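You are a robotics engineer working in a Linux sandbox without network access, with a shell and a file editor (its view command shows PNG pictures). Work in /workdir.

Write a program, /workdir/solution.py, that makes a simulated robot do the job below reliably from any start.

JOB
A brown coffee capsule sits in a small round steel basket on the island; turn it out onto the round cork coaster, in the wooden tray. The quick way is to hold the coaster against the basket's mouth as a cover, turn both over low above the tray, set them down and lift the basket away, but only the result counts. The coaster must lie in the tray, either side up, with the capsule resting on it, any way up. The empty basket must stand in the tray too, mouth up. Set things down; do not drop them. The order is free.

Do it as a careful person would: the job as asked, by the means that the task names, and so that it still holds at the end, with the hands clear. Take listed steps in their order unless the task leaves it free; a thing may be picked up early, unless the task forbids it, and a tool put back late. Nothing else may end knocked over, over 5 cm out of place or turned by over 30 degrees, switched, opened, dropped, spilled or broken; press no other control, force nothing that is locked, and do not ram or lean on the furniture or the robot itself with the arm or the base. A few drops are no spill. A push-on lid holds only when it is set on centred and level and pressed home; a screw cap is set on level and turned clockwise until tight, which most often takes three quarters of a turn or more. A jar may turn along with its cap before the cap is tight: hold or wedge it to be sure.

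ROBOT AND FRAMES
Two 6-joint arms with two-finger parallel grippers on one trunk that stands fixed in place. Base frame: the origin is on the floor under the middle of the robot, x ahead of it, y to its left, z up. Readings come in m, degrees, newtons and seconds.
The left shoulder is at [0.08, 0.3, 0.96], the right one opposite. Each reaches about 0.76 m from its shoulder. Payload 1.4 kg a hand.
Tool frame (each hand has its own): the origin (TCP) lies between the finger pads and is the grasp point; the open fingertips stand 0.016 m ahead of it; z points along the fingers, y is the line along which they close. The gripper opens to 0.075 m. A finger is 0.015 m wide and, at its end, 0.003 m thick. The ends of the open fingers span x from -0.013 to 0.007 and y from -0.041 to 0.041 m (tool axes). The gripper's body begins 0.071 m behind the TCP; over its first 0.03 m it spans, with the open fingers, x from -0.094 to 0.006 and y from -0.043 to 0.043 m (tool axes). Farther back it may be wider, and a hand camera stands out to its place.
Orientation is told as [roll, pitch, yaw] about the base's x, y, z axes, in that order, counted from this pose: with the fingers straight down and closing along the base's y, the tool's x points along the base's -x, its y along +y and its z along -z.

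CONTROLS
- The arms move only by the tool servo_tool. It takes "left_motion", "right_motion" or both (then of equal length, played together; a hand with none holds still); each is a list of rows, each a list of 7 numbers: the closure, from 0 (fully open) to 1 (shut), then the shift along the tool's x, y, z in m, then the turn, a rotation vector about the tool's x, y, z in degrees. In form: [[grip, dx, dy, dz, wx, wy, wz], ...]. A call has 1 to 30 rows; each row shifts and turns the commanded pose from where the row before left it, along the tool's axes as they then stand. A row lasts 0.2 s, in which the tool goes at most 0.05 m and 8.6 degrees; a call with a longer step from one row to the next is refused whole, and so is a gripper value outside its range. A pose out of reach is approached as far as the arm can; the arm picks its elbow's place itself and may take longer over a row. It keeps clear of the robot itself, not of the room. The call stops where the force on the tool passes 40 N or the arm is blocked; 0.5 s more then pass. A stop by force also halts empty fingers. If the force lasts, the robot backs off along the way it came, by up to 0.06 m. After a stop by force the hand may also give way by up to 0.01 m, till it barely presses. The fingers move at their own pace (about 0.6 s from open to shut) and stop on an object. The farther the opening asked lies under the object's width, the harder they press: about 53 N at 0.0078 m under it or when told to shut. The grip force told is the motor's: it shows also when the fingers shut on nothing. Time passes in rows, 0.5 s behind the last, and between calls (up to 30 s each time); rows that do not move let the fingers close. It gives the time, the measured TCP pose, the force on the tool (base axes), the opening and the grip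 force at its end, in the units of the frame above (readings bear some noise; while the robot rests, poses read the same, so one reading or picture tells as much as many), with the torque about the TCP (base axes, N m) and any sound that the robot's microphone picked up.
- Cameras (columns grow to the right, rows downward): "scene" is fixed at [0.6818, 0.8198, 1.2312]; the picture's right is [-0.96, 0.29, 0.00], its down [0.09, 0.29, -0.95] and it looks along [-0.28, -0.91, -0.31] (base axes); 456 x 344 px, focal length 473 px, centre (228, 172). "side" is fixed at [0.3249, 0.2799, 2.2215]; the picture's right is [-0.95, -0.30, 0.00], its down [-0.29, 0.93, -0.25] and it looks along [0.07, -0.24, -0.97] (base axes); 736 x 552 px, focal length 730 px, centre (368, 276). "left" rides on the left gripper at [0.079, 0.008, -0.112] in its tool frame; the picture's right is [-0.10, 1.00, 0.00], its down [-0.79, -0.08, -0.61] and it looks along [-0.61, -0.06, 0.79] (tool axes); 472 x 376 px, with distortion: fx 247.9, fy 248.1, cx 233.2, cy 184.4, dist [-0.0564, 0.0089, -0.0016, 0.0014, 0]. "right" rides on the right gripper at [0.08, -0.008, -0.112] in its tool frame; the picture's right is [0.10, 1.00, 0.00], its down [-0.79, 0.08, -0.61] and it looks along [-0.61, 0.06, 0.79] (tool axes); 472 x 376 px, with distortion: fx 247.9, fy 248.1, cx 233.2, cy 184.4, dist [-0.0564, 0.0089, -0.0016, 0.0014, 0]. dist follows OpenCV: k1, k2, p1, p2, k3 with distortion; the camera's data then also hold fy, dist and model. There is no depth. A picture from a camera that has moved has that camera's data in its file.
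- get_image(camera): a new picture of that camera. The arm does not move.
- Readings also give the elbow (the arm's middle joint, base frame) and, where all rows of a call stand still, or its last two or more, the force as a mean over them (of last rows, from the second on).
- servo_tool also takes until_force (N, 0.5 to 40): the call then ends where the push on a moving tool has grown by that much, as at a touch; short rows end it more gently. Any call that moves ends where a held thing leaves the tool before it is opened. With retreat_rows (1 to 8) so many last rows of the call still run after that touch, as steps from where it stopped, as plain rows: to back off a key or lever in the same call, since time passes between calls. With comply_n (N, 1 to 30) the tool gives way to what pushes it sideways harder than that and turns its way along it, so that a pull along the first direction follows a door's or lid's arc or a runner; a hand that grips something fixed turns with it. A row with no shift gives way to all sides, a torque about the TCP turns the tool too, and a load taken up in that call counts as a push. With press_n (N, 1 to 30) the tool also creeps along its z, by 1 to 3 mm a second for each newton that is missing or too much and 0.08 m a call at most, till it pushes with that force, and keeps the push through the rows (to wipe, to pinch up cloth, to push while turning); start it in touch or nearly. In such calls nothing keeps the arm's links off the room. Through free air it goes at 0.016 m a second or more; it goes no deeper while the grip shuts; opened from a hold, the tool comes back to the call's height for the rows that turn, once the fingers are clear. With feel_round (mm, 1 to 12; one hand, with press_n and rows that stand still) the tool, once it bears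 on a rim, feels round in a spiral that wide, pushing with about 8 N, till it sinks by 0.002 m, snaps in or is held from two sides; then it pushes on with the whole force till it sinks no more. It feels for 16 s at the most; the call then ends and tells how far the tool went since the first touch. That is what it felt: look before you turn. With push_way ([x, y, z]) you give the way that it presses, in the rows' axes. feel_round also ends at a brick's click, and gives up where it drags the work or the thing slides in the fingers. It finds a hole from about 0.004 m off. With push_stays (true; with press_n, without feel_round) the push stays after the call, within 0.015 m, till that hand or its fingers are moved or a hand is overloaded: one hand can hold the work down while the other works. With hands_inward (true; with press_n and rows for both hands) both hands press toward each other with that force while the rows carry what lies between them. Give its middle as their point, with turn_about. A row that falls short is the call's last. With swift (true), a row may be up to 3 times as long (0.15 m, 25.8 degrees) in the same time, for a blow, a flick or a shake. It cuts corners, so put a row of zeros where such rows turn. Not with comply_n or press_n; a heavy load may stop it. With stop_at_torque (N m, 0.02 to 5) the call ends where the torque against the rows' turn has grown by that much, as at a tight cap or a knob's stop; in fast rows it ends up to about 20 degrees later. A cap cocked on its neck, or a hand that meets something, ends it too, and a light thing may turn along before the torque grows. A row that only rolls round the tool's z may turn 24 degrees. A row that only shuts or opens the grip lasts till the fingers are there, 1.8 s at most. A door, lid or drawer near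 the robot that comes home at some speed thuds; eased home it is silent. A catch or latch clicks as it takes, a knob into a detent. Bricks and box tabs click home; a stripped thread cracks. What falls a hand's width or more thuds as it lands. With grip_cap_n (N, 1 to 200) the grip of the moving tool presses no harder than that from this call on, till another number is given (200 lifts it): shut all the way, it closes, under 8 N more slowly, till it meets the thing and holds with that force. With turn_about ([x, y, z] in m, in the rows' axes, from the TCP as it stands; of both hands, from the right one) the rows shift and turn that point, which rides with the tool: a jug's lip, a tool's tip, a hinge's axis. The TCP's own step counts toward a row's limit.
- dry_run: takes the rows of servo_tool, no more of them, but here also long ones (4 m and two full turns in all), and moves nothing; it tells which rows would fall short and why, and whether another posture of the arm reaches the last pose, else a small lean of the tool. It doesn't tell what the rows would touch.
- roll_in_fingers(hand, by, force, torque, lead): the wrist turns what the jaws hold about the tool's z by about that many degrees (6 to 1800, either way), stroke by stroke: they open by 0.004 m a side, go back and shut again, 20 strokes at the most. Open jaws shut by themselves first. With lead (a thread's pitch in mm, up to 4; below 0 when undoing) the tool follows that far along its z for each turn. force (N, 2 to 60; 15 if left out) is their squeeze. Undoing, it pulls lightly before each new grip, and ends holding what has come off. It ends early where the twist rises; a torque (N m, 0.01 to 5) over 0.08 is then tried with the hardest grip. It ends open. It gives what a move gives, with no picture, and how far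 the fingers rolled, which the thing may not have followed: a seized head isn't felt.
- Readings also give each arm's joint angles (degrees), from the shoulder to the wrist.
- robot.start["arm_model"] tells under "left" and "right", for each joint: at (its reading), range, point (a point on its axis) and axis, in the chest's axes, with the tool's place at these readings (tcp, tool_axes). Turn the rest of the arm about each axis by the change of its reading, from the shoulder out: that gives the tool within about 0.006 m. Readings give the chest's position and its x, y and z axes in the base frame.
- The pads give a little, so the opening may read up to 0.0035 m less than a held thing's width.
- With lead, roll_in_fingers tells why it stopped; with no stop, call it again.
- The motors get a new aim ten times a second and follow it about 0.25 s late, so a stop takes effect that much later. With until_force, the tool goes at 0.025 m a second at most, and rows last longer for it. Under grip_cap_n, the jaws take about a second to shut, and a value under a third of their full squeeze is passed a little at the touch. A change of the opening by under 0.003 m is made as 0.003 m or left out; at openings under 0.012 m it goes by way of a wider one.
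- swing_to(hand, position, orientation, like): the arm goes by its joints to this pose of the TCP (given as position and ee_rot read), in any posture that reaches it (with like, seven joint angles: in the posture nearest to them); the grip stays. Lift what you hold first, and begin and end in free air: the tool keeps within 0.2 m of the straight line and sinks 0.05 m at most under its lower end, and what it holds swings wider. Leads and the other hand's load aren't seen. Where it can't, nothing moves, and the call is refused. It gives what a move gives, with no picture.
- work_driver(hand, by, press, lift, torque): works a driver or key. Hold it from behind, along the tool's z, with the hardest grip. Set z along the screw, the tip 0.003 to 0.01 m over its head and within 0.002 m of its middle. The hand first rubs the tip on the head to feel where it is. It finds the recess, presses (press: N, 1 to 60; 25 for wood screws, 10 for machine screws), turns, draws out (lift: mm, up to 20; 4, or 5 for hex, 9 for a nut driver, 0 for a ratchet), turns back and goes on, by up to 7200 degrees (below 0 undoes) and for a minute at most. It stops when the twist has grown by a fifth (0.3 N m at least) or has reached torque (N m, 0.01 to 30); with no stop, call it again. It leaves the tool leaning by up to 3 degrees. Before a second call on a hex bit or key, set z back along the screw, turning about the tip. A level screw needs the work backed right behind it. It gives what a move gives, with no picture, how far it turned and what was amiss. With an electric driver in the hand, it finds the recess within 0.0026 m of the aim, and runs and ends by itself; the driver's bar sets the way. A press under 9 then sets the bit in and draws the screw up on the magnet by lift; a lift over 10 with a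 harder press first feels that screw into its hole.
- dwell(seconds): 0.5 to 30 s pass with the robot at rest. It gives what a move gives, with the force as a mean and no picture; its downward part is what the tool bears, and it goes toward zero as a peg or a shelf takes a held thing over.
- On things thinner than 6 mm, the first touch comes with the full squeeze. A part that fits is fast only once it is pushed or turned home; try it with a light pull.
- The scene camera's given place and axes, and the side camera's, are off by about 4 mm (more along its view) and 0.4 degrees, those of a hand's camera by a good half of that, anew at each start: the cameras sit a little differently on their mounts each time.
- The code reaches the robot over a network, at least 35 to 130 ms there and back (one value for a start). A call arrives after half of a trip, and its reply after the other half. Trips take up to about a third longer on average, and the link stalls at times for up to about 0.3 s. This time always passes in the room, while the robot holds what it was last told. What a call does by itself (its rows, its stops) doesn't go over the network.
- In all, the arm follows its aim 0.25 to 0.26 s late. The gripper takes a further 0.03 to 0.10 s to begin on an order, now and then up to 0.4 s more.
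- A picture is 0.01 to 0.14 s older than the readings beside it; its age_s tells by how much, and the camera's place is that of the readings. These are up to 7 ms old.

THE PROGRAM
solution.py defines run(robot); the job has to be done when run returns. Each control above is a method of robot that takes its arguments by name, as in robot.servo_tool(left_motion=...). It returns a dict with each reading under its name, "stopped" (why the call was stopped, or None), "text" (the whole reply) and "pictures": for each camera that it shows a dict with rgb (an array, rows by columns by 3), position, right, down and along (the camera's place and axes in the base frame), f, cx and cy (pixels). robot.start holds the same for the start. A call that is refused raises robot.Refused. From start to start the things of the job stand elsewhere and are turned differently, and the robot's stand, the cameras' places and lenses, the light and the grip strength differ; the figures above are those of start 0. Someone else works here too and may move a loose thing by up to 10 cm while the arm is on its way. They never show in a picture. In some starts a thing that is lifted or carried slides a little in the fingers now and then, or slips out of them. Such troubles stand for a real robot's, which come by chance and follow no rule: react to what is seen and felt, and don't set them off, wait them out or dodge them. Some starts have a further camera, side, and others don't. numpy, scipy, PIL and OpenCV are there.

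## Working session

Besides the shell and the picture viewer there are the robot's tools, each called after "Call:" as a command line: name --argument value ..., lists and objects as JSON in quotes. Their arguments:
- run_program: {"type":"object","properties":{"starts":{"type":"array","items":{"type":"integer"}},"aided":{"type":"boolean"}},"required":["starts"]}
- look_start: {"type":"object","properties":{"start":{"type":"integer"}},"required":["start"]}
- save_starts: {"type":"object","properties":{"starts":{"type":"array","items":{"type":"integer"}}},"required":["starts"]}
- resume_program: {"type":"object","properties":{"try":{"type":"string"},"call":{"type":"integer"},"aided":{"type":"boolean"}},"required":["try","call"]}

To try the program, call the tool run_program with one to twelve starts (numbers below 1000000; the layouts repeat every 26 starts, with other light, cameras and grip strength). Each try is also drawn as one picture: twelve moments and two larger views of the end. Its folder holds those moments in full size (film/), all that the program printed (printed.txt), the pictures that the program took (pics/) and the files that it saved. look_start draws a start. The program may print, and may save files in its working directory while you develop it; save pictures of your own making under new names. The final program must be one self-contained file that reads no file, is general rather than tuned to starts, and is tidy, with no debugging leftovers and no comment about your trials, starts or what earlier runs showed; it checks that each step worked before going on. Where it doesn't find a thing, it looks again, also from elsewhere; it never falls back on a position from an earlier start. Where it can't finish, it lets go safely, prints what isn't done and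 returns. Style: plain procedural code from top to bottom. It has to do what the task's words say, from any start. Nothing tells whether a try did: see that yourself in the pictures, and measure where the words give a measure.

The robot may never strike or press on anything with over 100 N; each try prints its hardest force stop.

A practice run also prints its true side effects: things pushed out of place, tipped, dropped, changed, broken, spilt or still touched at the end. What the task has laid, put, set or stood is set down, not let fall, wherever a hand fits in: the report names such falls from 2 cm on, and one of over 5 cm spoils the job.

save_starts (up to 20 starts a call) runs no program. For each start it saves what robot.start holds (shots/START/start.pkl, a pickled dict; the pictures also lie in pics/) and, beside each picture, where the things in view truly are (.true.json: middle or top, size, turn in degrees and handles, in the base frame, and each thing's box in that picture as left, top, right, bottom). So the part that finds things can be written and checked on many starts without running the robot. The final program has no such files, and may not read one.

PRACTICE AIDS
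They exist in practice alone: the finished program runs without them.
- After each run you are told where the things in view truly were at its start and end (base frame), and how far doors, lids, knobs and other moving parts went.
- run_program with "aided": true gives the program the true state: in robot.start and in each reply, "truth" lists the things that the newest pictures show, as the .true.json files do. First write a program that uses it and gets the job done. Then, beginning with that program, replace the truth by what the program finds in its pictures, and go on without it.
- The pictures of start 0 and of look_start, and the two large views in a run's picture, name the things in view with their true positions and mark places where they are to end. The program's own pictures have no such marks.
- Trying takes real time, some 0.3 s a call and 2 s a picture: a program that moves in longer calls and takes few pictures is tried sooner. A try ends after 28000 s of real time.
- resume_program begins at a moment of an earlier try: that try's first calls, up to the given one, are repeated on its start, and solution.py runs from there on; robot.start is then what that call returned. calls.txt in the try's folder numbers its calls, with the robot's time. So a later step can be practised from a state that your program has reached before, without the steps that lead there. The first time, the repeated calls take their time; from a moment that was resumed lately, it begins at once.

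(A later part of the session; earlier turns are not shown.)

```bash
cd /workdir; cat src/b_map.py; cat src/c_find.py
```

```text
# ---------------------------------------------------------------- cameras

def take_picture(hand):
    """A picture of a hand's camera with the readings that belong to it."""
    reply = state["robot"].get_image(camera=hand)
    DEBUG_pic(hand, reply)
    picture = reply["pictures"][hand]
    tcp, tool = read_pose(hand)
    axes = Rotation.from_matrix(np.array([picture["right"], picture["down"], picture["along"]]).T).as_matrix()
    view = {"hand": hand, "rgb": np.ascontiguousarray(picture["rgb"]), "read": (np.array(picture["position"]), axes),
            "lens": np.array([[picture["f"], 0, picture["cx"]], [0, picture.get("fy", picture["f"]), picture["cy"]],
                              [0, 0, 1.0]]),
            "dist": np.array(picture.get("dist", np.zeros(5)), float), "tcp": tcp, "tool": tool,
            "jacobian": forward(hand, joint_angles(hand))[2]}
    place_view(view, np.zeros(6))
    view["free"] = not_hidden(view, width(hand))
    add_shades(view)
    return view


def place_view(view, error):
    """Set the camera's pose from an error of the tool's reading: a shift and a turn about the TCP."""
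    rot, (place, axes) = cv2.Rodrigues(error[3:])[0], view["read"]
    view.update(error=error, place=view["tcp"] + error[:3] + rot @ (place - view["tcp"]), axes=rot @ axes)


def project(view, points):
    local = (np.asarray(points) - view["place"]) @ view["axes"]
    depth = np.maximum(local[..., 2], 0.55 * np.linalg.norm(local, axis=-1))
    x, y = local[..., 0] / depth, local[..., 1] / depth
    k1, k2, p1, p2, k3 = view["dist"]
    r2 = x * x + y * y
    radial = 1 + r2 * (k1 + r2 * (k2 + r2 * k3))
    x, y = x * radial + 2 * p1 * x * y + p2 * (r2 + 2 * x * x), y * radial + p1 * (r2 + 2 * y * y) + 2 * p2 * x * y
    pixels = np.stack([x, y], -1) * np.diag(view["lens"])[:2] + view["lens"][:2, 2]
    return np.where(local[..., 2:] < depth[..., None], -1e3, pixels)


def sight_lines(view, pixels):
    flat = cv2.undistortPoints(np.asarray(pixels, float).reshape(-1, 1, 2), view["lens"], view["dist"])[:, 0]
    return np.c_[flat, np.ones(len(flat))]


def on_level(view, lines, z):
    rays = lines @ view["axes"].T
    return view["place"] + rays * ((z - view["place"][2]) / np.minimum(rays[:, 2:], -1e-3))


def sample(image, pixels):
    flat = np.asarray(pixels, np.float32).reshape(-1, 2)
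    grid = np.resize(flat, (-(-len(flat) // 1000), 1000, 2))
    values = cv2.remap(image, grid, None, cv2.INTER_LINEAR).reshape((-1,) + image.shape[2:])
    return values[:len(flat)].reshape(pixels.shape[:-1] + image.shape[2:])


def not_hidden(view, opening):
    """1 where the picture shows the room, 0 where it shows the gripper."""
    free = np.ones(view["rgb"].shape[:2], np.uint8)
    outline = np.array([(0.006, -0.004, 0.019), (0.006, 0.007, 0.019), (-0.014, -0.004, 0.019), (-0.014, 0.007, 0.019),
                        (-0.018, 0.033, -0.03), (-0.018, -0.004, -0.07), (-0.018, 0.04, -0.064),
                        (-0.06, -0.004, -0.07), (-0.06, 0.04, -0.07)]) + [0, opening / 2, 0]
    for side in (-1, 1):
        local = (view["tcp"] + outline * [1, side, 1] @ view["tool"].T - view["place"]) @ view["axes"]
        pixels = (local / local[:, 2:]) @ view["lens"].T
        cv2.fillConvexPoly(free, cv2.convexHull(pixels[:, :2].astype(np.int32)), 0)
    free[int(view["lens"][1, 2] + 0.28 * view["lens"][1, 1]):] = 0
    free[[0, -1]], free[:, [0, -1]] = 0, 0
    return free.astype(np.float32)


def level_grid(low, high, cell, z):
    x, y = np.meshgrid(np.arange(low[0], high[0], cell), np.arange(low[1], high[1], cell), indexing="ij")
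    return np.stack([x, y, np.full_like(x, z)], -1)


def pixel_size(view, points):
    """The long side of what one pixel covers of a level surface."""
    offset = points - view["place"]
    return (offset @ view["axes"][:, 2]) ** 2 / (view["lens"][0, 0] * np.maximum(-offset[..., 2], 1e-3))


def add_shades(view):
    """The picture as logarithms: how light each pixel is, and how much yellower and redder than the granite."""
    red, green, blue = cv2.split(np.log(cv2.GaussianBlur(view["rgb"].astype(np.float32), (0, 0), 0.6) + 12))
    yellow, reddish = state["granite"][view["hand"]].astype(np.float32)
    view.update(light=green, yellow=green - blue - yellow, red=red - green - reddish)
    view["wood"] = np.clip((view["yellow"] - 0.08) / 0.2, 0, 1)
    view["rust"] = view["red"] - 0.5 * view["yellow"]
    view["glow"] = red - 0.5 * blue


# ---------------------------------------------------------------- map of the island's top

def find_marks(view):
    """Speckles of the granite, described as seen from straight above."""
    cell = 0.0012
    grid = level_grid(WORK_LOW - 0.05, WORK_HIGH + 0.1, cell, TOP)
    pixels = project(view, grid)
    grey = cv2.cvtColor(view["rgb"], cv2.COLOR_RGB2GRAY)
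    near = view["place"][2] - TOP < 0.2
    flat = cv2.GaussianBlur(sample(cv2.GaussianBlur(grey, (0, 0), 0.8) if near else grey, pixels), (0, 0), 0.8)
    usable = view["free"] * (cv2.blur(view["yellow"], (9, 9)) < 0.4)
    usable = ((sample(usable, pixels) > 0.9) & (pixel_size(view, grid) < 0.0035)).astype(np.uint8)
    sift = cv2.SIFT_create(contrastThreshold=0.025)
    spots = {(k.pt, k.size): k for k in sift.detect(flat, cv2.erode(usable, np.ones((7, 7), np.uint8)))}
    for spot in spots.values():
        spot.angle = 0.0
    spots, looks = sift.compute(flat, list(spots.values())) if spots else ([], None)
    places = grid[0, 0] + cell * np.array([(k.pt[1] - 0.25, k.pt[0] - 0.25, 0) for k in spots]).reshape(-1, 3)
    view["marks"] = project(view, places)
    view["looks"] = looks
    view["lines"] = sight_lines(view, view["marks"]) if len(places) else places


def match_marks(first, second, within):
    """Index pairs of the speckles that two pictures share."""
    if min(len(first["lines"]), len(second["lines"])) < 12:
        return np.zeros((0, 2), int)
    a, b = (on_level(v, v["lines"], TOP)[:, :2].astype(np.float32) for v in (first, second))
    close = (np.abs(a[:, None, 0] - b[:, 0]) < within) & (np.abs(a[:, None, 1] - b[:, 1]) < within)
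    found = cv2.BFMatcher().knnMatch(first["looks"], second["looks"], 2, close.astype(np.uint8))
    pairs = np.array([(m[0].queryIdx, m[0].trainIdx) for m in found
                      if len(m) == 2 and m[0].distance < min(0.8 * m[1].distance, 300)]).reshape(-1, 2)
    if len(pairs) >= 12:
        good = cv2.findHomography(a[pairs[:, 0]] * 1e3, b[pairs[:, 1]] * 1e3, cv2.RANSAC, 1.8)[1]
        if good is not None and good.sum() >= 12:
            pairs = pairs[good[:, 0] > 0]
            return pairs[::len(pairs) // 150 + 1]
    return np.zeros((0, 2), int)


def misfit(first, second, pairs):
    """Pixel distances between shared speckles, softened against wrong matches."""
    gap = project(first, on_level(second, second["lines"][pairs[:, 1]], TOP)) - first["marks"][pairs[:, 0]]
    return (gap / (1 + (gap ** 2).sum(1, keepdims=True)) ** 0.25).ravel()


def build_map(views):
    """Fit the joints' offsets so that all pictures agree on the granite, and keep the pictures as the map."""
    for view in views:
        find_marks(view)
    for hand in SIDE:
        own = [view for view in views if view["hand"] == hand and len(view["marks"])]
        state["granite"][hand] += [np.median(np.concatenate([sample(cv2.blur(view[name], (7, 7)), view["marks"])
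                                                             for view in own])) for name in ("yellow", "red")]
    for view in views:
        add_shades(view)
    links = [(a, b, match_marks(a, b, 0.07)) for i, a in enumerate(views) for b in views[:i]]
    links = [link for link in links if len(link[2])]

    def residuals(x):
        state["offsets"] = {hand: x[6 * i:6 * i + 6] * JOINT_SPREAD for i, hand in enumerate(SIDE)}
        for view, rest in zip(views, x[12:].reshape(-1, 6)):
            place_view(view, expected_error(view["hand"], view["jacobian"]) + rest * POSE_SPREAD)
        return np.concatenate([x] + [misfit(*link) for link in links]
                              + [misfit(b, a, pairs[:, ::-1]) for a, b, pairs in links])

    residuals(least_squares(residuals, np.zeros(12 + 6 * len(views)), max_nfev=25).x)
    state["map"] = views
    return len(links)


def look(hand):
    """Take a picture, find its true pose on the map and correct the hand's reading by it."""
    view = take_picture(hand)
    expected = expected_error(hand, view["jacobian"])
    place_view(view, expected)
    find_marks(view)
    links = [(other, match_marks(view, other, 0.025)) for other in state["map"]]

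    def residuals(x):
        place_view(view, expected + x * POSE_SPREAD)
        return np.concatenate([x] + [0.7 * misfit(view, other, pairs) for other, pairs in links if len(pairs)])

    residuals(least_squares(residuals, np.zeros(6), max_nfev=25).x)
    view["matched"] = sum(len(pairs) for _, pairs in links)
    state["rest"][hand] = view["error"] - expected
    return view


# ---------------------------------------------------------------- finding the things

def from_above(views, name, grid):
    """One shade of the pictures laid out on a level grid, and where any of them shows it."""
    total, weight = np.zeros(grid.shape[:2]), np.zeros(grid.shape[:2])
    for view in views:
        pixels, size = project(view, grid), np.maximum(pixel_size(view, grid), 0.001)
        share = (sample(view["free"], pixels) > 0.9) * (size < 0.007) / size ** 2
        total += share * sample(view[name], pixels)
        weight += share
    return total / np.maximum(weight, 1.0), (weight > 0).astype(float)


def area_mean(layer, shape, least=0.4):
    """The mean of a laid-out shade over a shape round each cell; nan where too little of the shape is seen."""
    kernel = shape / shape.sum()
    total, seen = (cv2.filter2D(part, -1, kernel, borderType=cv2.BORDER_CONSTANT) for part in layer)
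    return np.where(seen > least, total / np.maximum(seen, 1e-6), np.nan)


def ring(inner, outer):
    steps = np.arange(-int(outer / CELL), int(outer / CELL) + 1) * CELL
    distance = np.hypot(steps[:, None], steps)
    return (distance >= inner) & (distance <= outer)


def best_cell(grid, score):
    score = np.nan_to_num(score, nan=-9.0)
    index = np.unravel_index(np.argmax(score), score.shape)
    return grid[index], float(score[index])


def circle(radius):
    normals = np.array([heading(a) for a in np.arange(0, 360, 6)])
    return radius * normals, normals


def rectangle(half, yaw):
    sides = [(half[i] * heading(yaw + a) + t * half[1 - i] * heading(yaw + a + 90), heading(yaw + a))
             for i, a in ((0, 0), (1, 90), (0, 180), (1, 270)) for t in np.linspace(-0.85, 0.85, 16)]
    return tuple(np.array(sides).transpose(1, 0, 2))


def fit_outline(views, name, foot, outline, heights, spans, sign=1):
    """Shift an upright thing's outline, within the spans, to where a shade falls most across it.

    The heights are those of the outline where it faces the camera and where it faces away.
    With sign -1 the shade is to rise, with 0 to change either way."""
    points, normals = outline
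    steps = np.stack(np.meshgrid(*[np.linspace(-1, 1, 9)] * len(spans)), -1).reshape(-1, len(spans)) @ spans
    for scale in (1.0, 0.45, 0.2, 0.08):
        feet, total, count = foot + scale * steps, 0.0, 1e-9
        for view in views:
            rim = points + np.where(((view["place"] - foot - points) * normals).sum(1) > 0, *heights)[:, None] * UP
            along = project(view, foot + rim + 0.001 * np.cross(UP, normals)) - project(view, foot + rim)
            across = along[:, ::-1] * [-1, 1] / np.maximum(np.linalg.norm(along, axis=1, keepdims=True), 1e-6)
            distance = np.linalg.norm(foot + rim - view["place"], axis=1)
            gap = np.maximum(0.25 * scale * norm(spans[0]) * view["lens"][0, 0] / distance, 1.3)
            pixels = project(view, feet[:, None] + rim)
            inner, outer = pixels - gap[:, None] * across, pixels + gap[:, None] * across
            share = (sample(view["free"], inner) * sample(view["free"], outer) > 0.9) / distance ** 4
            fall = sample(view[name], inner) - sample(view[name], outer)
            if sign == 0:
                fall = np.minimum(np.abs(fall + np.roll(fall, 1, 1) + np.roll(fall, -1, 1)) / 3, 0.6)
            total, count = total + (sign or 1) * (fall * share).sum(1), count + share.sum(1)
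        foot, score = best_cell(feet, total / np.maximum(count, 0.8 * count.max()))
    return foot, score


def find_tray(views):
    """The tray's middle and the bearing of its short side, or None."""
    cell = 0.005
    grid = level_grid(WORK_LOW - 0.15, WORK_HIGH + 0.15, cell, TRAY_RIM - 0.01)
    wood = from_above(views, "wood", grid)
    around = level_grid([-0.27, -0.27], [0.271, 0.271], cell, 0.0)
    within = ((grid[..., :2] > WORK_LOW) & (grid[..., :2] < WORK_HIGH - 0.07)).all(-1)
    found = []
    for yaw in range(-90, 90, 3):
        beyond = (np.abs(around @ np.array([heading(yaw), heading(yaw + 90)]).T) - TRAY_OUTER).max(-1)
        score = area_mean(wood, beyond < -0.005) - area_mean(wood, (beyond > 0.008) & (beyond < 0.03), 0.25)
        found.append((*best_cell(grid, np.where(within, score, np.nan)), yaw))
    centre, score, yaw = max(found, key=lambda item: item[1])
    DEBUG("tray", centre, score, yaw)
    if score < 0.45:
        return None
    fits = [(*fit_outline(views, "wood", at_height(centre, TOP), rectangle(TRAY_OUTER, a), (0, TRAY_RIM - TOP),
                          0.018 * LEVEL), a)
            for a in yaw + np.arange(-4, 4.1, 1.0)]
    centre, _, yaw = max(fits, key=lambda item: item[1])
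    return centre, yaw


def inside_tray(points):
    """How far points lie inside the tray's inner walls; below 0 if they are outside."""
    centre, yaw = state["tray"]
    return (TRAY_INNER - np.abs((points - centre) @ np.array([heading(yaw), heading(yaw + 90)]).T)).min(-1)


def inside_edge(points):
    point, inward = state["edge"]
    return (points - point) @ inward


def island_grid(height):
    """A grid over the work area, and which of its cells lie over the bare island."""
    grid = level_grid(WORK_LOW - 0.05, WORK_HIGH + 0.07, CELL, TOP + height)
    return grid, (inside_edge(grid) > -0.005) & (grid[..., 0] < WORK_HIGH[0]) & (inside_tray(grid) < -0.025)


def tray_grid(height):
    """A grid over the tray, and which of its cells lie over the tray's floor."""
    grid = level_grid(state["tray"][0] - 0.24, state["tray"][0] + 0.24, CELL, TRAY_FLOOR + height)
    return grid, inside_tray(grid) > 0.0


def find_coaster(views):
    """The middle of the coaster's underside, or None."""
    grid, possible = island_grid(COASTER_H)
    wood = from_above(views, "wood", grid)
    score = area_mean(wood, ring(0.02, 0.04), 0.6) - area_mean(wood, ring(0.047, 0.06), 0.5)
    centre, score = best_cell(grid, np.where(possible, score, np.nan))
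    foot, edge = fit_outline(views, "wood", at_height(centre, TOP), circle(COASTER_R), (0, COASTER_H), 0.009 * LEVEL)
    DEBUG("coaster island", centre, score, edge)
    if score > 0.65 and edge > 0.45:
        return foot
    grid, possible = tray_grid(COASTER_H)
    yellow, light = from_above(views, "yellow", grid), from_above(views, "light", grid)
    disc, around = ring(0.028, 0.04), ring(0.046, 0.054)
    possible &= (inside_tray(grid) > 0.03) & (area_mean(yellow, disc, 0.6) > 0.2)
    possible &= area_mean(light, disc) > area_mean(light, around) - 0.3
    centre, score = best_cell(grid, np.where(possible, area_mean(yellow, around) - area_mean(yellow, disc), np.nan))
    foot, edge = fit_outline(views, "yellow", at_height(centre, TRAY_FLOOR), circle(COASTER_R), (0, COASTER_H),
                             0.012 * LEVEL, -1)
    DEBUG("coaster tray", centre, score, edge)
    return foot if score > 0.1 and edge > 0.08 else None


def find_basket(views):
    """The middle of the basket's underside, or None."""
    mouth = circle(BASKET_R - 0.001), (BASKET_H, BASKET_H), 0.012 * LEVEL
    grid, possible = tray_grid(BASKET_H)
    yellow, light = from_above(views, "yellow", grid), from_above(views, "light", grid)
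    possible &= (inside_tray(grid) > 0.02) & (area_mean(light, ring(0, 0.03), 0.6) < area_mean(light, ring(0.047, 0.06)) - 0.4)
    score = area_mean(yellow, ring(0.047, 0.06)) - area_mean(yellow, ring(0.028, 0.037), 0.6)
    centre, score = best_cell(grid, np.where(possible, score, np.nan))
    DEBUG("basket tray", centre, score)
    if score > 0.25:
        return fit_outline(views, "yellow", at_height(centre, TRAY_FLOOR), *mouth, -1)[0]
    grid, possible = island_grid(BASKET_H)
    light, rust = from_above(views, "light", grid), from_above(views, "rust", grid)
    score = (area_mean(light, ring(0.05, 0.07)) - area_mean(light, ring(0, 0.032), 0.6)
             - 4 * np.abs(area_mean(rust, ring(0.045, 0.06))))
    centre, score = best_cell(grid, np.where(possible & (inside_edge(grid) > 0.02), score, np.nan))
    DEBUG("basket island", centre, score)
    return fit_outline(views, "light", at_height(centre, TOP), *mouth, 0)[0] if score > 0.7 else None


def level_under(place):
    """The height of what a small thing at this place rests on."""
    for thing, radius, height in (("basket", BASKET_R, BASKET_FLOOR), ("coaster", COASTER_R, COASTER_H)):
        if state["at"].get(thing) is not None and apart(place, state["at"][thing]) < radius:
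            return state["at"][thing][2] + height
    return TRAY_FLOOR if inside_tray(place) > 0 else TOP


def find_capsule(views):
    """The middle of the capsule's underside, or None."""
    grid, possible = island_grid(0.03)
    rust = from_above(views, "rust", grid)
    score = area_mean(rust, ring(0, 0.012), 0.8) - 4 * np.maximum(area_mean(rust, ring(0.035, 0.06)), 0)
    centre, score = best_cell(grid, np.where(possible | (inside_tray(grid) > 0), score, np.nan))
    DEBUG("capsule", centre, score)
    if score < 0.15:
        return None
    foot, basket = at_height(centre, level_under(centre)), state["at"].get("basket")
    if basket is not None and apart(foot, basket) < BASKET_R:
        return fit_outline(views, "glow", foot, circle(CAPSULE_TOP_R), (CAPSULE_H, CAPSULE_H), 0.012 * LEVEL)[0]
    return fit_outline(views, "rust", foot, circle(CAPSULE_R), (0.004, CAPSULE_H), 0.015 * LEVEL)[0]


FINDERS = {"basket": find_basket, "coaster": find_coaster, "capsule": find_capsule}


def find_edge(views):
    """A point of the island's near edge and the direction inward, from where the granite's speckles end."""
    cell, found = 0.001, []
    grid = level_grid([WORK_LOW[0] - 0.03, -0.42], [WORK_LOW[0] + 0.27, 0.0], cell, TOP)
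    middle = grid[0, :, 1].mean()
    rough, seen = np.zeros(grid.shape[:2]), np.zeros(grid.shape[:2])
    for view in views:
        light, shown = from_above([view], "light", grid)
        shown = shown * (pixel_size(view, grid) < 0.003) * (cv2.blur(from_above([view], "wood", grid)[0], (9, 9)) < 0.6)
        shown = cv2.erode(shown, np.ones((1, 7), np.uint8))
        rough += shown * np.minimum(np.abs(np.roll(light, 2, 1) - np.roll(light, -2, 1)), 0.2)
        seen += shown
    for slope in np.arange(-0.09, 0.091, 0.006):
        shear = np.array([[1, 0, 0], [slope, 1, -slope * grid.shape[1] / 2]])
        sums = [cv2.warpAffine(part, shear, grid.shape[1::-1], flags=cv2.INTER_LINEAR | cv2.WARP_INVERSE_MAP).sum(1)
                for part in (rough, seen)]
        band = np.convolve(sums[0], np.ones(8), "valid") / np.maximum(np.convolve(sums[1], np.ones(8), "valid"), 1e-6)
        band[np.convolve(sums[1], np.ones(8), "valid") < 400] = np.nan
        rise = np.nan_to_num(band[8:] - band[:-8], nan=-1.0)
        found.append((rise.max(), grid[0, 0, 0] + (np.argmax(rise) + 7.5) * cell, slope))
    rise, x, slope = max(found)
    DEBUG("edge", rise, x, slope)
    return (np.array([x, middle, 0.0]), heading(-np.degrees(slope))) if rise > 0.03 else None
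```

```bash
cd /workdir; cat src/d_steps.py
```

```text
# ---------------------------------------------------------------- looking round

def rise(hand, height=HOVER):
    gap = height - true_pose(hand)[0][2]
    return gap < 0.01 or nudge(hand, (height - true_aim(hand)[0][2]) * UP)


def park(hand):
    place = np.array([0.24, SIDE[hand] * 0.52, 1.04])
    if apart(true_pose(hand)[0], place) > 0.04:
        rise(hand)
        travel(hand, place, attitude(SIDE[hand] * 45, 20))


def go(hand, place, axes):
    """Bring an empty hand to a pose above the things, with the other hand out of its way."""
    park("left" if hand == "right" else "right")
    return rise(hand) and travel(hand, place, axes)


def over(target, axes):
    """The place, up along the fingers, from which the hand's camera shows a target in front of the fingertips."""
    return target - axes[:, 2] * max(0.1, (HOVER - target[2]) / -axes[2, 2])


def look_from(hand, place, axes):
    if not go(hand, place, axes):
        return []
    if state["grip"][hand] > 0:
        set_opening(hand, OPENING)
    return [look(hand)]


def look_at(target, hands=("left", "right")):
    """A picture of a place, by the hand that gets the steepest view of it."""
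    for lean in range(10, 46, 5):
        for hand in sorted(hands, key=lambda h: abs(azimuth_from(h, target))):
            axes = attitude(azimuth_from(hand, target), lean)
            if reachable(hand, [over(target, axes)], axes):
                return look_from(hand, over(target, axes), axes)
    return []


def survey_poses(hand):
    side = SIDE[hand]
    return [(np.array([x, side * y, 1.05]), attitude(-side * azimuth, lean, side * spin)) for x, y, azimuth, lean, spin
            in ((0.36, 0.33, 0, 14, 0), (0.38, 0.08, 20, 18, 0), (0.45, 0.16, 20, 26, 70), (0.45, 0.38, -5, 20, 90))]


def survey():
    """Map the island from both hands and find its edge, the tray and the things."""
    views = []
    for hand in SIDE:
        rise(hand, 1.0)
    for hand in SIDE:
        views += [take_picture(hand) for pose in survey_poses(hand) if travel(hand, *pose)]
        park(hand)
    build_map(views)
    state["edge"] = find_edge([view for view in views if view["place"][0] > 0.38])
    state["tray"] = find_tray(views)
    if state["edge"] is None or state["tray"] is None:
        return False
    for thing, finder in FINDERS.items():
        state["at"][thing] = finder(views)
    return True


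def locate(thing, hands=("left", "right")):
    """Look for a thing where it was last seen, and else all over the tray and the island."""
    last, found = state["at"][thing], None
    if last is not None:
        found = FINDERS[thing](look_at(last + 0.015 * UP, hands))
    for hand in sorted(SIDE, key=lambda h: last is not None and SIDE[h] * last[1] < 0):
        if found is None:
            found = FINDERS[thing]([view for pose in survey_poses(hand) for view in look_from(hand, *pose)])
            if found is not None:
                found = FINDERS[thing](look_at(found + 0.015 * UP))
    state["at"][thing] = found
    DEBUG_found(thing)
    return found


def close_look(hand, thing, axes, height):
    """Look at a thing as the hand is about to take it. None if it is not where it was."""
    last = state["at"][thing]
    found = FINDERS[thing](look_from(hand, over(last + height * UP, axes), axes))
    if found is not None:
        state["at"][thing] = found
    DEBUG_found(thing)
    return found if found is not None and apart(found, last) < 0.025 else None


def tray_spots(wanted, margin, clearance, others):
    """Places on the tray's floor that keep off its walls and off other things, the nearest to a wanted one first."""
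    spots = level_grid(state["tray"][0] - 0.2, state["tray"][0] + 0.2, 0.005, TRAY_FLOOR).reshape(-1, 3)
    free = inside_tray(spots) > margin
    for other in others:
        if state["at"][other] is not None:
            free &= np.linalg.norm((spots - state["at"][other])[:, :2], axis=1) > clearance
    return sorted(spots[free], key=lambda spot: apart(spot, wanted))


# ---------------------------------------------------------------- the basket

def wall_grip(foot, azimuth, lean):
    """The pose in which the fingers straddle the basket's sloping wall, to the left of the azimuth."""
    axes = turn(np.radians(-BASKET_SLOPE) * heading(azimuth)) @ attitude(azimuth, lean)
    tip = foot + (BASKET_R - 0.0035) * heading(azimuth + 90) + 0.006 * np.sin(np.radians(lean)) * heading(azimuth)
    return tip + 0.011 * UP - axes @ TIP, axes


def plan_basket(foot, spot):
    """The hand, its lean and its azimuths for taking the basket between two lugs and setting it on a spot."""
    for lean in range(10, 46, 5):
        for hand in ("right", "left"):
            azimuths = -SIDE[hand] * 45, azimuth_from(hand, spot)
            poses = [wall_grip(place, azimuth, lean) for place, azimuth in zip((foot, spot), azimuths)]
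            if all(reachable(hand, [place + z * UP for z in (-0.01, 0.07)], axes) for place, axes in poses):
                return hand, lean, azimuths
    return None


def carry_basket():
    spot = tray_spots(np.array([0.0, -0.4, 0.0]), 0.068, 0.12, ["coaster"])[0]
    way = plan_basket(state["at"]["basket"], spot)
    if way is None:
        return
    hand, lean, azimuths = way
    foot = close_look(hand, "basket", attitude(azimuths[0], lean), BASKET_H)
    if foot is None:
        return
    place, axes = wall_grip(foot, azimuths[0], lean)
    if (move(hand, place + 0.03 * UP, axes, opening=0.024) and settle(hand, place + 0.03 * UP)
            and move(hand, place, axes, step=0.008) and settle(hand, place)):
        DEBUG_snap(hand, "basket around")
        set_opening(hand, 0.0, grip_cap_n=200)
        DEBUG_snap(hand, "basket gripped")
        lift = (TRAY_RIM + 0.016 - foot[2]) * UP
        goal, goal_axes = wall_grip(spot, azimuths[1], lean)
        if (holding(hand) and move(hand, place + lift + 0.006 * UP, axes, step=0.01) and DEBUG_snap(hand, "basket lifted")
                and move(hand, at_height(goal, (place + lift)[2]), goal_axes, step=0.015) and DEBUG_snap(hand, "basket carried")
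                and move(hand, goal + 0.008 * UP, goal_axes, step=0.008) and touch_down(hand, goal[2])):
            state["at"]["basket"] = spot
    DEBUG_snap(hand, "basket down")
    let_go(hand, 0.024)


def holding(hand):
    return state["grip"][hand] == 1 and width(hand) > 0.0009


def let_go(hand, opening):
    """Open the fingers, with what they hold resting on something, and draw them up."""
    set_opening(hand, opening)
    rise(hand)


# ---------------------------------------------------------------- the coaster

def pull_coaster(goal):
    """Draw the coaster over the island to a place, with two fingertips behind its rim."""
    hand, foot = "right", state["at"]["coaster"]
    way = heading(bearing(goal - foot))
    leans = [lean for lean in (20, 30, 10, 40, 0, -10) if reachable(
        hand, [at_height(p, z) for p in (foot - 0.06 * way, goal - 0.02 * way) for z in (TOP + 0.01, HOVER)],
        attitude(bearing(-way), lean))]
    if not leans:
        return False
    axes = attitude(bearing(-way), leans[0])
    foot = close_look(hand, "coaster", axes, COASTER_H)
    if foot is None:
        return False
    way = heading(bearing(goal - foot))
    first, last = foot - 0.057 * way - axes @ TIP, goal - 0.0425 * way - axes @ TIP
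    pulled = (move(hand, first + 0.03 * UP, axes, opening=0.049) and move(hand, first + 0.005 * UP, axes, step=0.008)
              and touch_down(hand, first[2]) and move(hand, at_height(last, true_aim(hand)[0][2]), axes, step=0.008))
    if pulled:
        for _ in range(4):
            short = (last - true_pose(hand)[0]) @ way
            if short < 0.0015 or not nudge(hand, 0.8 * min(short, 0.012) * way, step=0.003):
                break
        state["at"]["coaster"] = goal
        nudge(hand, at_height(true_pose(hand)[0] - true_aim(hand)[0], 0.004) - 0.008 * way, step=0.01)
    rise(hand)
    return pulled


def measure_overhang():
    """Find the coaster and the island's edge in one picture, taken from above the edge."""
    foot, inward = state["at"]["coaster"], state["edge"][1]
    views = look_from("right", at_height(foot + (0.06 - inside_edge(foot)) * inward, HOVER + 0.015),
                      attitude(bearing(inward), 15, -90))
    edge = find_edge(views)
    if edge is not None and abs(inside_edge(edge[0])) < 0.015:
        state["edge"] = edge
    found = find_coaster(views)
    if found is not None:
        state["at"]["coaster"] = found
    DEBUG_found("coaster")
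    return found


def coaster_to_edge():
    """Draw the coaster partly over the island's edge, where the left hand can take it by its faces."""
    for _ in range(6):
        foot = measure_overhang()
        if foot is None or inside_tray(foot) > 0:
            return False
        goal = np.array([foot[0], np.clip(foot[1], -0.215, -0.135), TOP])
        aside = apart(goal, foot) > 0.03
        if not aside and inside_edge(foot) < 0.016:
            return True
        goal = goal if aside else foot
        if not pull_coaster(goal + ((0.06 if aside else 0.012) - inside_edge(goal)) * state["edge"][1]):
            return False
    return False


def sideways(azimuth, dip):
    """Tool axes with the fingers one above the other, dipping by an angle."""
    return attitude(azimuth, 90 - dip, -90)


def lower_tip(axes, opening):
    return axes @ (TIP - [0, np.sign(axes[2, 1]) * opening / 2, 0])


def sight_coaster(hand):
    """The coaster's place as the hand sees it from close by, its distance taken from its size."""
    view, foot = take_picture(hand), state["at"]["coaster"]
    place_view(view, error_at(hand, joint_angles(hand)))
    ray = (foot - view["place"]) / norm(foot - view["place"])
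    level = heading(bearing(ray) + 90)
    seen, score = fit_outline([view], "wood", foot, circle(COASTER_R), (0, COASTER_H),
                              0.018 * np.array([level, np.cross(ray, level), 1.5 * ray]))
    DEBUG("sight", seen - foot, score)
    return seen if score > 0.4 and norm(seen - foot) < 0.028 else None


def carry_coaster():
    if not coaster_to_edge():
        return
    hand, foot, inward, dip, opening = "left", state["at"]["coaster"], state["edge"][1], 20, 0.045
    azimuths = [a for a in (-30, -35, -40, -45) if reachable(
        hand, [at_height(foot - back * heading(a), z) for back, z in ((0.02, TOP), (0.08, TOP), (0.08, HOVER))],
        sideways(a, dip))]
    if not azimuths:
        return
    ahead, axes = heading(azimuths[0]), sideways(azimuths[0], dip)
    short = (inside_edge(foot) + 0.004 + 0.0075 * abs(np.cross(ahead, inward)[2])) / (ahead @ inward)
    offset = -short * ahead - 0.012 * UP - lower_tip(axes, opening)
    start = foot + offset - 0.04 * ahead
    if not (go(hand, at_height(foot + [0.0, 0.12, 0.0], 1.02), attitude(azimuths[0], 45, -45))
            and travel(hand, at_height(start, HOVER), axes) and move(hand, start + 0.012 * UP, axes, opening=opening)):
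        return
    seen = sight_coaster(hand)
    if seen is None:
        return
    state["rest"][hand][:3] += foot - seen
    if not (move(hand, start, axes, step=0.008) and move(hand, foot + offset, axes, step=0.006)
            and settle(hand, foot + offset)):
        nudge(hand, -0.04 * ahead, step=0.01)
        return
    DEBUG_snap(hand, "coaster around")
    scoop = 0.012 + (COASTER_R + short) * np.sin(np.radians(dip)) - (opening - COASTER_H) / 2 * np.cos(np.radians(dip))
    nudge(hand, (scoop + 0.011) * UP, step=0.005)
    nudge(hand, 0.003 * UP, step=0.0005, opening=0.0, grip_cap_n=200)
    set_opening(hand, 0.0)
    DEBUG_snap(hand, "coaster gripped")

    def hold(far_rim, azimuth, tilt):
        return far_rim - sideways(azimuth, tilt) @ (TIP + (COASTER_R + short) * UP), sideways(azimuth, tilt)

    spot = tray_spots(state["tray"][0] + [0.02, 0.05, 0.0], 0.075, 0.13, ["basket"])[0]
    azimuth = azimuth_from(hand, spot)
    inboard, far_rim = foot + 0.11 * inward + [0.0, 0.02, 0.0], spot + COASTER_R * heading(azimuth)
    crossing = TRAY_RIM + 0.02
    if (holding(hand) and move(hand, *hold(at_height(inboard, TOP + 0.022), azimuths[0], 26), step=0.015)
            and DEBUG_snap(hand, "coaster inboard")
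            and move(hand, *hold(at_height(inboard, crossing + 0.005), azimuths[0], 26), step=0.015)
            and move(hand, *hold(at_height(far_rim, crossing), azimuth, 28), step=0.025) and DEBUG_snap(hand, "coaster carried")
            and move(hand, *hold(far_rim + 0.002 * UP, azimuth, 36), step=0.008)):
        DEBUG_snap(hand, "coaster down")
        state["at"]["coaster"] = spot
        ahead, axes = heading(azimuth), sideways(azimuth, 45)
        set_opening(hand, 0.02)
        move(hand, spot - (short + 0.003) * ahead + 0.004 * UP - lower_tip(axes, 0.04), axes, opening=0.04, step=0.005)
        nudge(hand, -0.035 * ahead, step=0.005)
    let_go(hand, 0.04)


# ---------------------------------------------------------------- the capsule

def carry_capsule():
    hand, foot, goal = "left", state["at"]["capsule"], state["at"]["coaster"] + COASTER_H * UP
    for lean in range(10, 46, 5):
        axes, goal_axes = attitude(azimuth_from(hand, foot), lean), attitude(azimuth_from(hand, goal), lean)
        if all(reachable(hand, [p + z * UP for z in (0.015, 0.08)], a) for p, a in ((foot, axes), (goal, goal_axes))):
            break
    foot = close_look(hand, "capsule", axes, CAPSULE_H)
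    if foot is None:
        return
    pads = TIP - 0.007 * UP
    place, goal = foot + 0.016 * UP - axes @ pads, goal + 0.016 * UP - goal_axes @ pads
    if (move(hand, place + 0.03 * UP, axes, opening=0.04) and settle(hand, place + 0.03 * UP)
            and move(hand, place, axes, step=0.008) and settle(hand, place)):
        DEBUG_snap(hand, "capsule around")
        set_opening(hand, 0.0, grip_cap_n=6)
        DEBUG_snap(hand, "capsule gripped")
        lift = (TRAY_FLOOR + BASKET_H + 0.012 - foot[2]) * UP
        if (holding(hand) and move(hand, place + lift + 0.006 * UP, axes, step=0.008) and DEBUG_snap(hand, "capsule lifted")
                and move(hand, at_height(goal, (place + lift)[2]), goal_axes, step=0.015)
                and move(hand, goal + 0.006 * UP, goal_axes, step=0.008) and touch_down(hand, goal[2])):
            state["at"]["capsule"] = state["at"]["coaster"] + COASTER_H * UP
    DEBUG_snap(hand, "capsule down")
    let_go(hand, 0.044)


# ---------------------------------------------------------------- the job

def is_done(thing):
    foot, coaster = state["at"][thing], state["at"]["coaster"]
    if thing == "capsule":
        return foot is not None and coaster is not None and apart(foot, coaster) < 0.025
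    return foot is not None and inside_tray(foot) > 0.03


def achieve(thing, carry):
    for _ in range(5):
        if is_done(thing) or state["at"][thing] is None and locate(thing) is None:
            break
        DEBUG("carry", thing)
        carry()
        locate(thing)
    return is_done(thing)


def run(robot):
    set_up(robot)
    DEBUG_start()
    if survey():
        if achieve("basket", carry_basket) and achieve("coaster", carry_coaster):
            locate("basket")
            locate("capsule")
            achieve("capsule", carry_capsule)
    for hand in SIDE:
        park(hand)
    print({thing: is_done(thing) for thing in FINDERS})
```

```bash
cd /workdir; cat src/zdbg.py; cat off.py; cat ds.py; cat show.py; cat t11.py; ls runs
```

```text
import pickle, time
np.set_printoptions(precision=4,suppress=True,linewidth=170)
DBG={'n':0,'T':{},'lines':[],'snaps':True}
NAMES={'basket':'moka basket','coaster':'cork coaster','capsule':'coffee capsule'}
def LOG(*a):
    with open('log.txt','a') as f: print(*a,file=f)
def DEBUG_move(h):
    r=state['reading']; p,R=true_pose(h); cp,cR=true_aim(h)
    LOG(f"     {h[0]} t={r['time_s']:.1f} p={p} lag={((p-cp)*1000).round(1)} w={r[h+'_width']} gf={r[h+'_gripper_force']} {(r['stopped'] or '')[:200]}")
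    extra=[l for l in r['text'].split('\n') if not l.startswith(('time_s','left_','right_','chest','left joints','right joints','stopped'))]
    if extra: LOG('  TEXT',extra)
    if r['stopped'] or extra: print('t=%.0f'%r['time_s'],(r['stopped'] or '')[:90],str(extra)[:90])
def DEBUG_pic(c,r,tag=''):
    DBG['n']+=1
    pickle.dump((tag,c,r,state['reading'],{k:state.get(k) for k in ('at','edge','tray','rest')}),open('p%03d.pkl'%DBG['n'],'wb'))
    DBG['T'].update({t['name']+('T' if 'top' in t else ''):t for t in r.get('truth',[])}); LOG('  PIC',DBG['n']-1,c,tag)
def DEBUG_start(): DEBUG_pic('start',state['robot'].start)
def DEBUG_true(thing):
    t=DBG['T'].get(NAMES[thing]); return '' if t is None else f"true {t['centre']} yaw {t['yaw']} tilt {t['tilt']}"
def DEBUG_snap(h,tag):
    if DBG['snaps'] and DBG['T']:
        DEBUG_pic(h,state['robot'].get_image(camera=h),tag); LOG('SNAP',tag,'w',width(h),DEBUG_true(tag.split()[0]))
    return True
def DEBUG_found(thing): LOG('FOUND',thing,state['at'][thing],DEBUG_true(thing))
def DEBUG(*a): LOG(' D',*[np.round(x,4) if isinstance(x,(float,np.ndarray,np.floating)) else x for x in a])
# offline harness: replays saved pictures through the program's own functions
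import pickle,glob,types,time,os,sys
for f in sorted(glob.glob('src/[a-y]_*.py')): exec(open(f).read())
np.set_printoptions(precision=4,suppress=True,linewidth=170)
def DEBUG_pic(*a,**k): pass
def DEBUG_move(*a): pass
def DEBUG(*a): pass
DEBUG_found=DEBUG_start=DEBUG
def recs(d): return [pickle.load(open(f,'rb')) for f in sorted(glob.glob(d+'/p[0-9]*.pkl'))]
def feed(rec):
    state['reading']=rec[3]; state['robot']=types.SimpleNamespace(get_image=lambda camera:rec[2]); return rec[1]
def truth(rec): return {t['name']+('T' if 'top' in t else ''):t for t in rec[2].get('truth',[])}
def load(d,n=8):
    R=recs(d); set_up(types.SimpleNamespace(start=R[0][2]))
    views=[take_picture(feed(r)) for r in R[1:n+1]]
    t=time.time(); k=build_map(views)
    return R,views,k,time.time()-t
def tile(ims,n,out):
    ims=list(ims)
    while len(ims)%n: ims.append(ims[0]*0)
    cv2.imwrite(out,np.vstack([np.hstack(ims[i:i+n]) for i in range(0,len(ims),n)]))
def draw(im,v,pts,col=(0,255,0),sc=1,closed=True):
    p=project(v,pts)
    if p.min()>-900: cv2.polylines(im,[(((p+.5)*sc-.5)*16).astype(np.int32)],closed,col,1,cv2.LINE_AA,4)
def circ(c,r,z,n=60):
    a=np.linspace(0,2*np.pi,n,endpoint=False); return np.c_[c[0]+r*np.cos(a),c[1]+r*np.sin(a),np.full(n,z)]
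def cached(d):
    """map of a run, cached; returns records"""
    R=recs(d); f=d+'/map.pkl'
    if not os.path.exists(f):
        _,views,k,t=load(d); e=find_edge(views[6:]); tr=find_tray(views)
        pickle.dump({'map':views,'offsets':state['offsets'],'granite':state['granite'],'edge':e,'tray':tr},open(f,'wb'))
    set_up(types.SimpleNamespace(start=R[0][2])); state.update(pickle.load(open(f,'rb'))); return R
# dataset: every look (untagged picture) of the given runs, localised, with the truth brought into the map's frame
exec(open('off.py').read())
NAMES={'basket':'moka basket','coaster':'cork coaster','capsule':'coffee capsule'}
def build(d):
    f=d+'/ds.pkl'
    if os.path.exists(f): return pickle.load(open(f,'rb'))
    R=cached(d); T=truth(R[0]); V=state['map']
    A=np.array([state['tray'][0],find_coaster(V),find_basket(V)])[:,:2]; B=np.array([T[n]['centre'] for n in('wooden tray','cork coaster','moka basket')])[:,:2]
    a,b=A-A.mean(0),B-B.mean(0); z=((a[:,0]+1j*a[:,1])*(b[:,0]-1j*b[:,1])).sum()/(b**2).sum()
    def tomap(p): w=z*complex(*(np.array(p[:2])-B.mean(0))); return np.array([w.real+A.mean(0)[0],w.imag+A.mean(0)[1],p[2]])
    out=[]
    for i,r in enumerate(R):
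        if i<9 or r[0] or r[1] not in SIDE: continue
        feed(r)
        if abs(read_pose(r[1])[1][2,2])<.5 or read_pose(r[1])[0][2]<.93: continue
        v=look(r[1]); t=truth(r)
        keep={k:v[k] for k in('hand','rgb','lens','dist','place','axes','free','matched')}; keep['free']=keep['free'].astype(np.uint8)
        out.append((i,keep,{k:(tomap(t[n]['centre']),t[n]['tilt']) for k,n in NAMES.items() if n in t},tomap(t['wooden tray']['centre']) if 'wooden tray' in t else None))
    res={'views':out,'edge':state['edge'],'tray':state['tray'],'granite':state['granite'],'scale':abs(z),'rot':np.degrees(np.angle(z)),'edge_true':[tomap([T['moka basket']['centre'][0]-.15,y,0]) for y in(-.4,0)],
         'start':{k:(tomap(T[n]['centre']),0) for k,n in NAMES.items()}}
    pickle.dump(res,open(f,'wb')); return res
def each(pat):
    for d in sorted(sum([glob.glob('runs/'+p) for p in pat.split()],[])):
        D=build(d); state.update(edge=D['edge'],tray=D['tray'],granite=D['granite'],at={})
        for i,v,t,tr in D['views']:
            v['free']=v['free'].astype(np.float32); add_shades(v); state['at']={}
            yield d[5:],i,v,t,D
def shown(v,p,r=.03):
    px=project(v,circ(p,r,p[2]+.01,12)); return (sample(v['free'],px)>.9).mean()
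if __name__=='__main__':
    for d in sys.argv[1:]: D=build(d); print(d,len(D['views']),'scale %.3f rot %.1f'%(D['scale'],D['rot']))
# python3 show.py ncols run:idx,idx ...
import sys,pickle,cv2,numpy as np
ims=[]
for a in sys.argv[2:]:
    d,idx=a.split(':')
    for i in idx.split(','):
        r=pickle.load(open('runs/%s/p%03d.pkl'%(d,int(i)+1),'rb')); im=r[2]['pictures'][r[1]]['rgb'][:280,:,::-1].copy()
        cv2.putText(im,'%s %s %s'%(d,i,r[0]),(3,272),0,.5,(0,255,0),1); ims.append(im)
n=int(sys.argv[1])
while len(ims)%n: ims.append(ims[0]*0)
cv2.imwrite('v/t.png',np.vstack([np.hstack(ims[i:i+n]) for i in range(0,len(ims),n)]))
__name__='x'; exec(open('ds.py').read())
ims=[]
for d,i,v,t,D in each('010_* 011_*'):
    if 'capsule' in t and shown(v,t['capsule'][0],.015)==1 and pixel_size(v,t['capsule'][0])<.002:
        c=t['capsule'][0]; G=level_grid(c-.05,c+.0499,.001,c[2]+.013); px=project(v,G)
        g=lambda a,lo,hi:cv2.applyColorMap(np.clip((sample(a,px)-lo)/(hi-lo)*255,0,255).astype(np.uint8),cv2.COLORMAP_TURBO)
        a=sample(v['rgb'],px)[...,::-1].copy(); cv2.putText(a,d[-2:]+':%d'%i,(0,10),0,.35,(0,255,0))
        ims.append(np.vstack([a,g(v['rust'],-.2,.6),g(v['red'],0,1),g(v['glow'],1.5,3.6)]))
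print(len(ims)); tile(ims[::max(1,len(ims)//36)][:36],18,'v/t.png')
003_start3
004_start10
005_start19
006_start13
007_start13
008_start0
008_start1
009_start0
009_start1
009_start12
009_start13
009_start15
009_start16
009_start19
009_start2
009_start25
009_start4
009_start6
009_start8
010_start13
011_start0
011_start1
011_start2
011_start3
011_start4
011_start5
```

View /workdir/start0/pics/000_side.png

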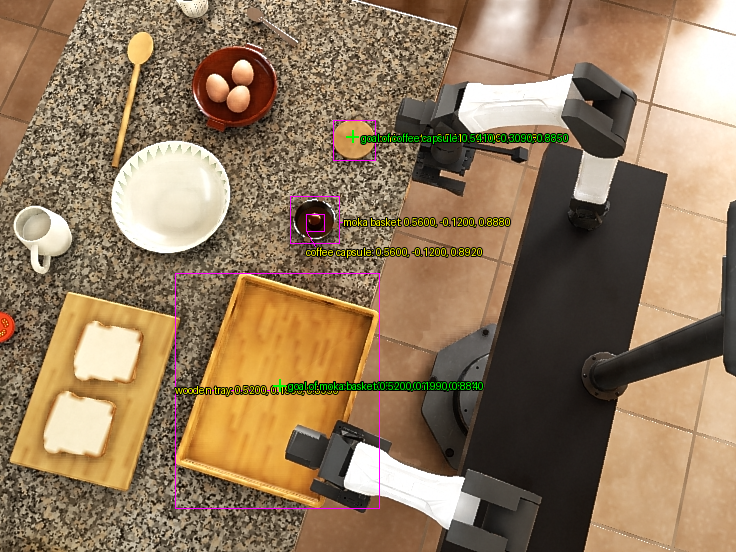

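```bash
cd /workdir; ls runs/011_start1; grep -v -e '^     [lr] t=' -e '^  PIC' runs/011_start1/log.txt
```

```text
calls.txt
ds.pkl
film
film.png
log.txt
map.pkl
p001.pkl
p002.pkl
p003.pkl
p004.pkl
p005.pkl
p006.pkl
p007.pkl
p008.pkl
p009.pkl
p010.pkl
p011.pkl
p012.pkl
p013.pkl
p014.pkl
p015.pkl
p016.pkl
p017.pkl
p018.pkl
p019.pkl
p020.pkl
p021.pkl
p022.pkl
p023.pkl
p024.pkl
p025.pkl
p026.pkl
p027.pkl
p028.pkl
p029.pkl
p030.pkl
p031.pkl
p032.pkl
p033.pkl
p034.pkl
p035.pkl
p036.pkl
p037.pkl
p038.pkl
p039.pkl
p040.pkl
p041.pkl
p042.pkl
p043.pkl
p044.pkl
p045.pkl
p046.pkl
p047.pkl
p048.pkl
p049.pkl
p050.pkl
p051.pkl
p052.pkl
p053.pkl
p054.pkl
p055.pkl
pics
printed.txt
solution.py
 D edge 0.0874 0.3645 0.0
 D tray [0.475 0.31  0.905] 0.8355 6
 D basket tray [0.2365 0.0692 0.911 ] -9.0
 D basket island [ 0.508 -0.026  0.902] 1.1362
 D coaster island [ 0.468 -0.144  0.882] 0.9858 0.6806
 D capsule [ 0.506 -0.022  0.905] 0.2303
 D carry basket
 D basket tray [0.2365 0.0692 0.911 ] -9.0
 D basket island [ 0.508 -0.012  0.902] 1.0661
FOUND basket [ 0.5129 -0.0192  0.875 ] true [0.51, -0.02, 0.888] yaw -90.0 tilt 0
SNAP basket around w 0.0235 true [0.51, -0.02, 0.888] yaw -90.0 tilt 0
SNAP basket gripped w 0.0059 true [0.507, -0.017, 0.889] yaw -98.0 tilt 1
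SNAP basket lifted w 0.0059 true [0.505, -0.016, 0.952] yaw -98.0 tilt 0
SNAP basket carried w 0.0059 true [0.429, 0.209, 0.943] yaw -66.0 tilt 0
SNAP basket down w 0.0059 true [0.431, 0.209, 0.898] yaw -67.0 tilt 1
 D basket tray [0.4305 0.2112 0.911 ] 0.5868
FOUND basket [0.4327 0.2131 0.884 ] true [0.432, 0.209, 0.897] yaw -67.0 tilt 0
 D carry coaster
 D edge 0.0775 0.3645 0.0
 D coaster island [ 0.468 -0.144  0.882] 0.9948 0.7036
FOUND coaster [ 0.4683 -0.1428  0.875 ] true [0.466, -0.143, 0.878] yaw 127.0 tilt 0
 D coaster island [ 0.468 -0.144  0.882] 0.9965 0.7459
FOUND coaster [ 0.469  -0.1435  0.875 ] true [0.466, -0.143, 0.878] yaw 127.0 tilt 0
 D edge 0.0719 0.3645 0.09
 D coaster island [ 0.374 -0.144  0.882] 0.9484 0.6191
FOUND coaster [ 0.373  -0.1424  0.875 ] true [0.371, -0.143, 0.878] yaw 131.0 tilt 0
 D sight [ 0.002  -0.0005  0.0035] 0.8421
 D coaster island [ 0.374 -0.146  0.882] 0.9951 0.6863
FOUND coaster [ 0.3761 -0.1437  0.875 ] true [0.373, -0.144, 0.878] yaw 131.0 tilt 0
 D carry coaster
 D edge 0.0798 0.3645 -0.054
 D coaster island [ 0.376 -0.146  0.882] 0.9454 0.5685
FOUND coaster [ 0.3747 -0.1432  0.875 ] true [0.373, -0.144, 0.878] yaw 131.0 tilt 0
 D sight [ 0.0003 -0.0009  0.004 ] 0.8737
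SNAP coaster around w 0.0448 true [0.373, -0.144, 0.878] yaw 131.0 tilt 0
SNAP coaster gripped w 0.0062 true [0.379, -0.148, 0.893] yaw 130.0 tilt 21
SNAP coaster inboard w 0.0062 true [0.45, -0.1, 0.901] yaw 130.0 tilt 27
SNAP coaster carried w 0.0059 true [0.503, 0.353, 0.951] yaw 167.0 tilt 29
SNAP coaster down w 0.0059 true [0.506, 0.355, 0.911] yaw 165.0 tilt 36
 D coaster island [0.632 0.132 0.882] 0.4506 0.199
 D coaster tray [0.5025 0.3592 0.891 ] 0.2952 0.235
FOUND coaster [0.5055 0.3581 0.884 ] true [0.502, 0.355, 0.887] yaw 169.0 tilt 0
 D basket tray [0.4305 0.2132 0.911 ] 0.5889
FOUND basket [0.4312 0.2132 0.884 ] true [0.432, 0.209, 0.897] yaw -67.0 tilt 0
 D capsule [0.436 0.222 0.905] 0.3692
FOUND capsule [0.4319 0.227  0.888 ] true [0.434, 0.21, 0.901] yaw -62.0 tilt 0
 D carry capsule
 D capsule [0.606 0.204 0.905] 0.2129
FOUND capsule [0.5971 0.2045 0.884 ] true [0.434, 0.21, 0.901] yaw -62.0 tilt 0
 D capsule [0.606 0.204 0.905] 0.2063
FOUND capsule [0.5978 0.2028 0.884 ] true [0.434, 0.21, 0.901] yaw -62.0 tilt 0
 D carry capsule
 D capsule [0.606 0.204 0.905] 0.2101
FOUND capsule [0.5989 0.2019 0.884 ] true [0.434, 0.21, 0.901] yaw -62.0 tilt 0
SNAP capsule down w 0.0402 true [0.434, 0.21, 0.901] yaw -62.0 tilt 0
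 D capsule [0.606 0.204 0.905] 0.2172
FOUND capsule [0.5992 0.2006 0.884 ] true [0.434, 0.21, 0.901] yaw -62.0 tilt 0
 D carry capsule
 D capsule [0.606 0.204 0.905] 0.213
FOUND capsule [0.5989 0.2015 0.884 ] true [0.434, 0.21, 0.901] yaw -62.0 tilt 0
SNAP capsule down w 0.04 true [0.434, 0.21, 0.901] yaw -62.0 tilt 0
 D capsule [0.606 0.204 0.905] 0.2051
FOUND capsule [0.5982 0.2034 0.884 ] true [0.434, 0.21, 0.901] yaw -62.0 tilt 0
 D carry capsule
 D capsule [0.606 0.204 0.905] 0.2047
FOUND capsule [0.5992 0.2022 0.884 ] true [0.434, 0.21, 0.901] yaw -62.0 tilt 0
SNAP capsule around w 0.0397 true [0.434, 0.21, 0.901] yaw -62.0 tilt 0
SNAP capsule gripped w 0.0 true [0.435, 0.209, 0.901] yaw -62.0 tilt 0
SNAP capsule down w 0.0 true [0.435, 0.209, 0.901] yaw -62.0 tilt 0
 D capsule [0.606 0.204 0.905] 0.1036
 D capsule [0.44  0.214 0.905] 0.2022
 D capsule [0.44  0.214 0.905] 0.1948
FOUND capsule [0.4381 0.2133 0.888 ] true [0.439, 0.211, 0.901] yaw -61.0 tilt 0
 D carry capsule
 D capsule [0.438 0.214 0.905] 0.2012
FOUND capsule [0.4384 0.2129 0.888 ] true [0.439, 0.211, 0.901] yaw -61.0 tilt 0
SNAP capsule around w 0.0392 true [0.439, 0.211, 0.901] yaw -61.0 tilt 0
SNAP capsule gripped w 0.0262 true [0.439, 0.209, 0.901] yaw -61.0 tilt 0
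SNAP capsule lifted w 0.0262 true [0.437, 0.209, 0.937] yaw -61.0 tilt 1
SNAP capsule down w 0.0262 true [0.507, 0.352, 0.904] yaw -41.0 tilt 0
 D capsule [0.498 0.356 0.905] 0.6132
FOUND capsule [0.5051 0.3547 0.891 ] true [0.507, 0.352, 0.904] yaw -41.0 tilt 0
```

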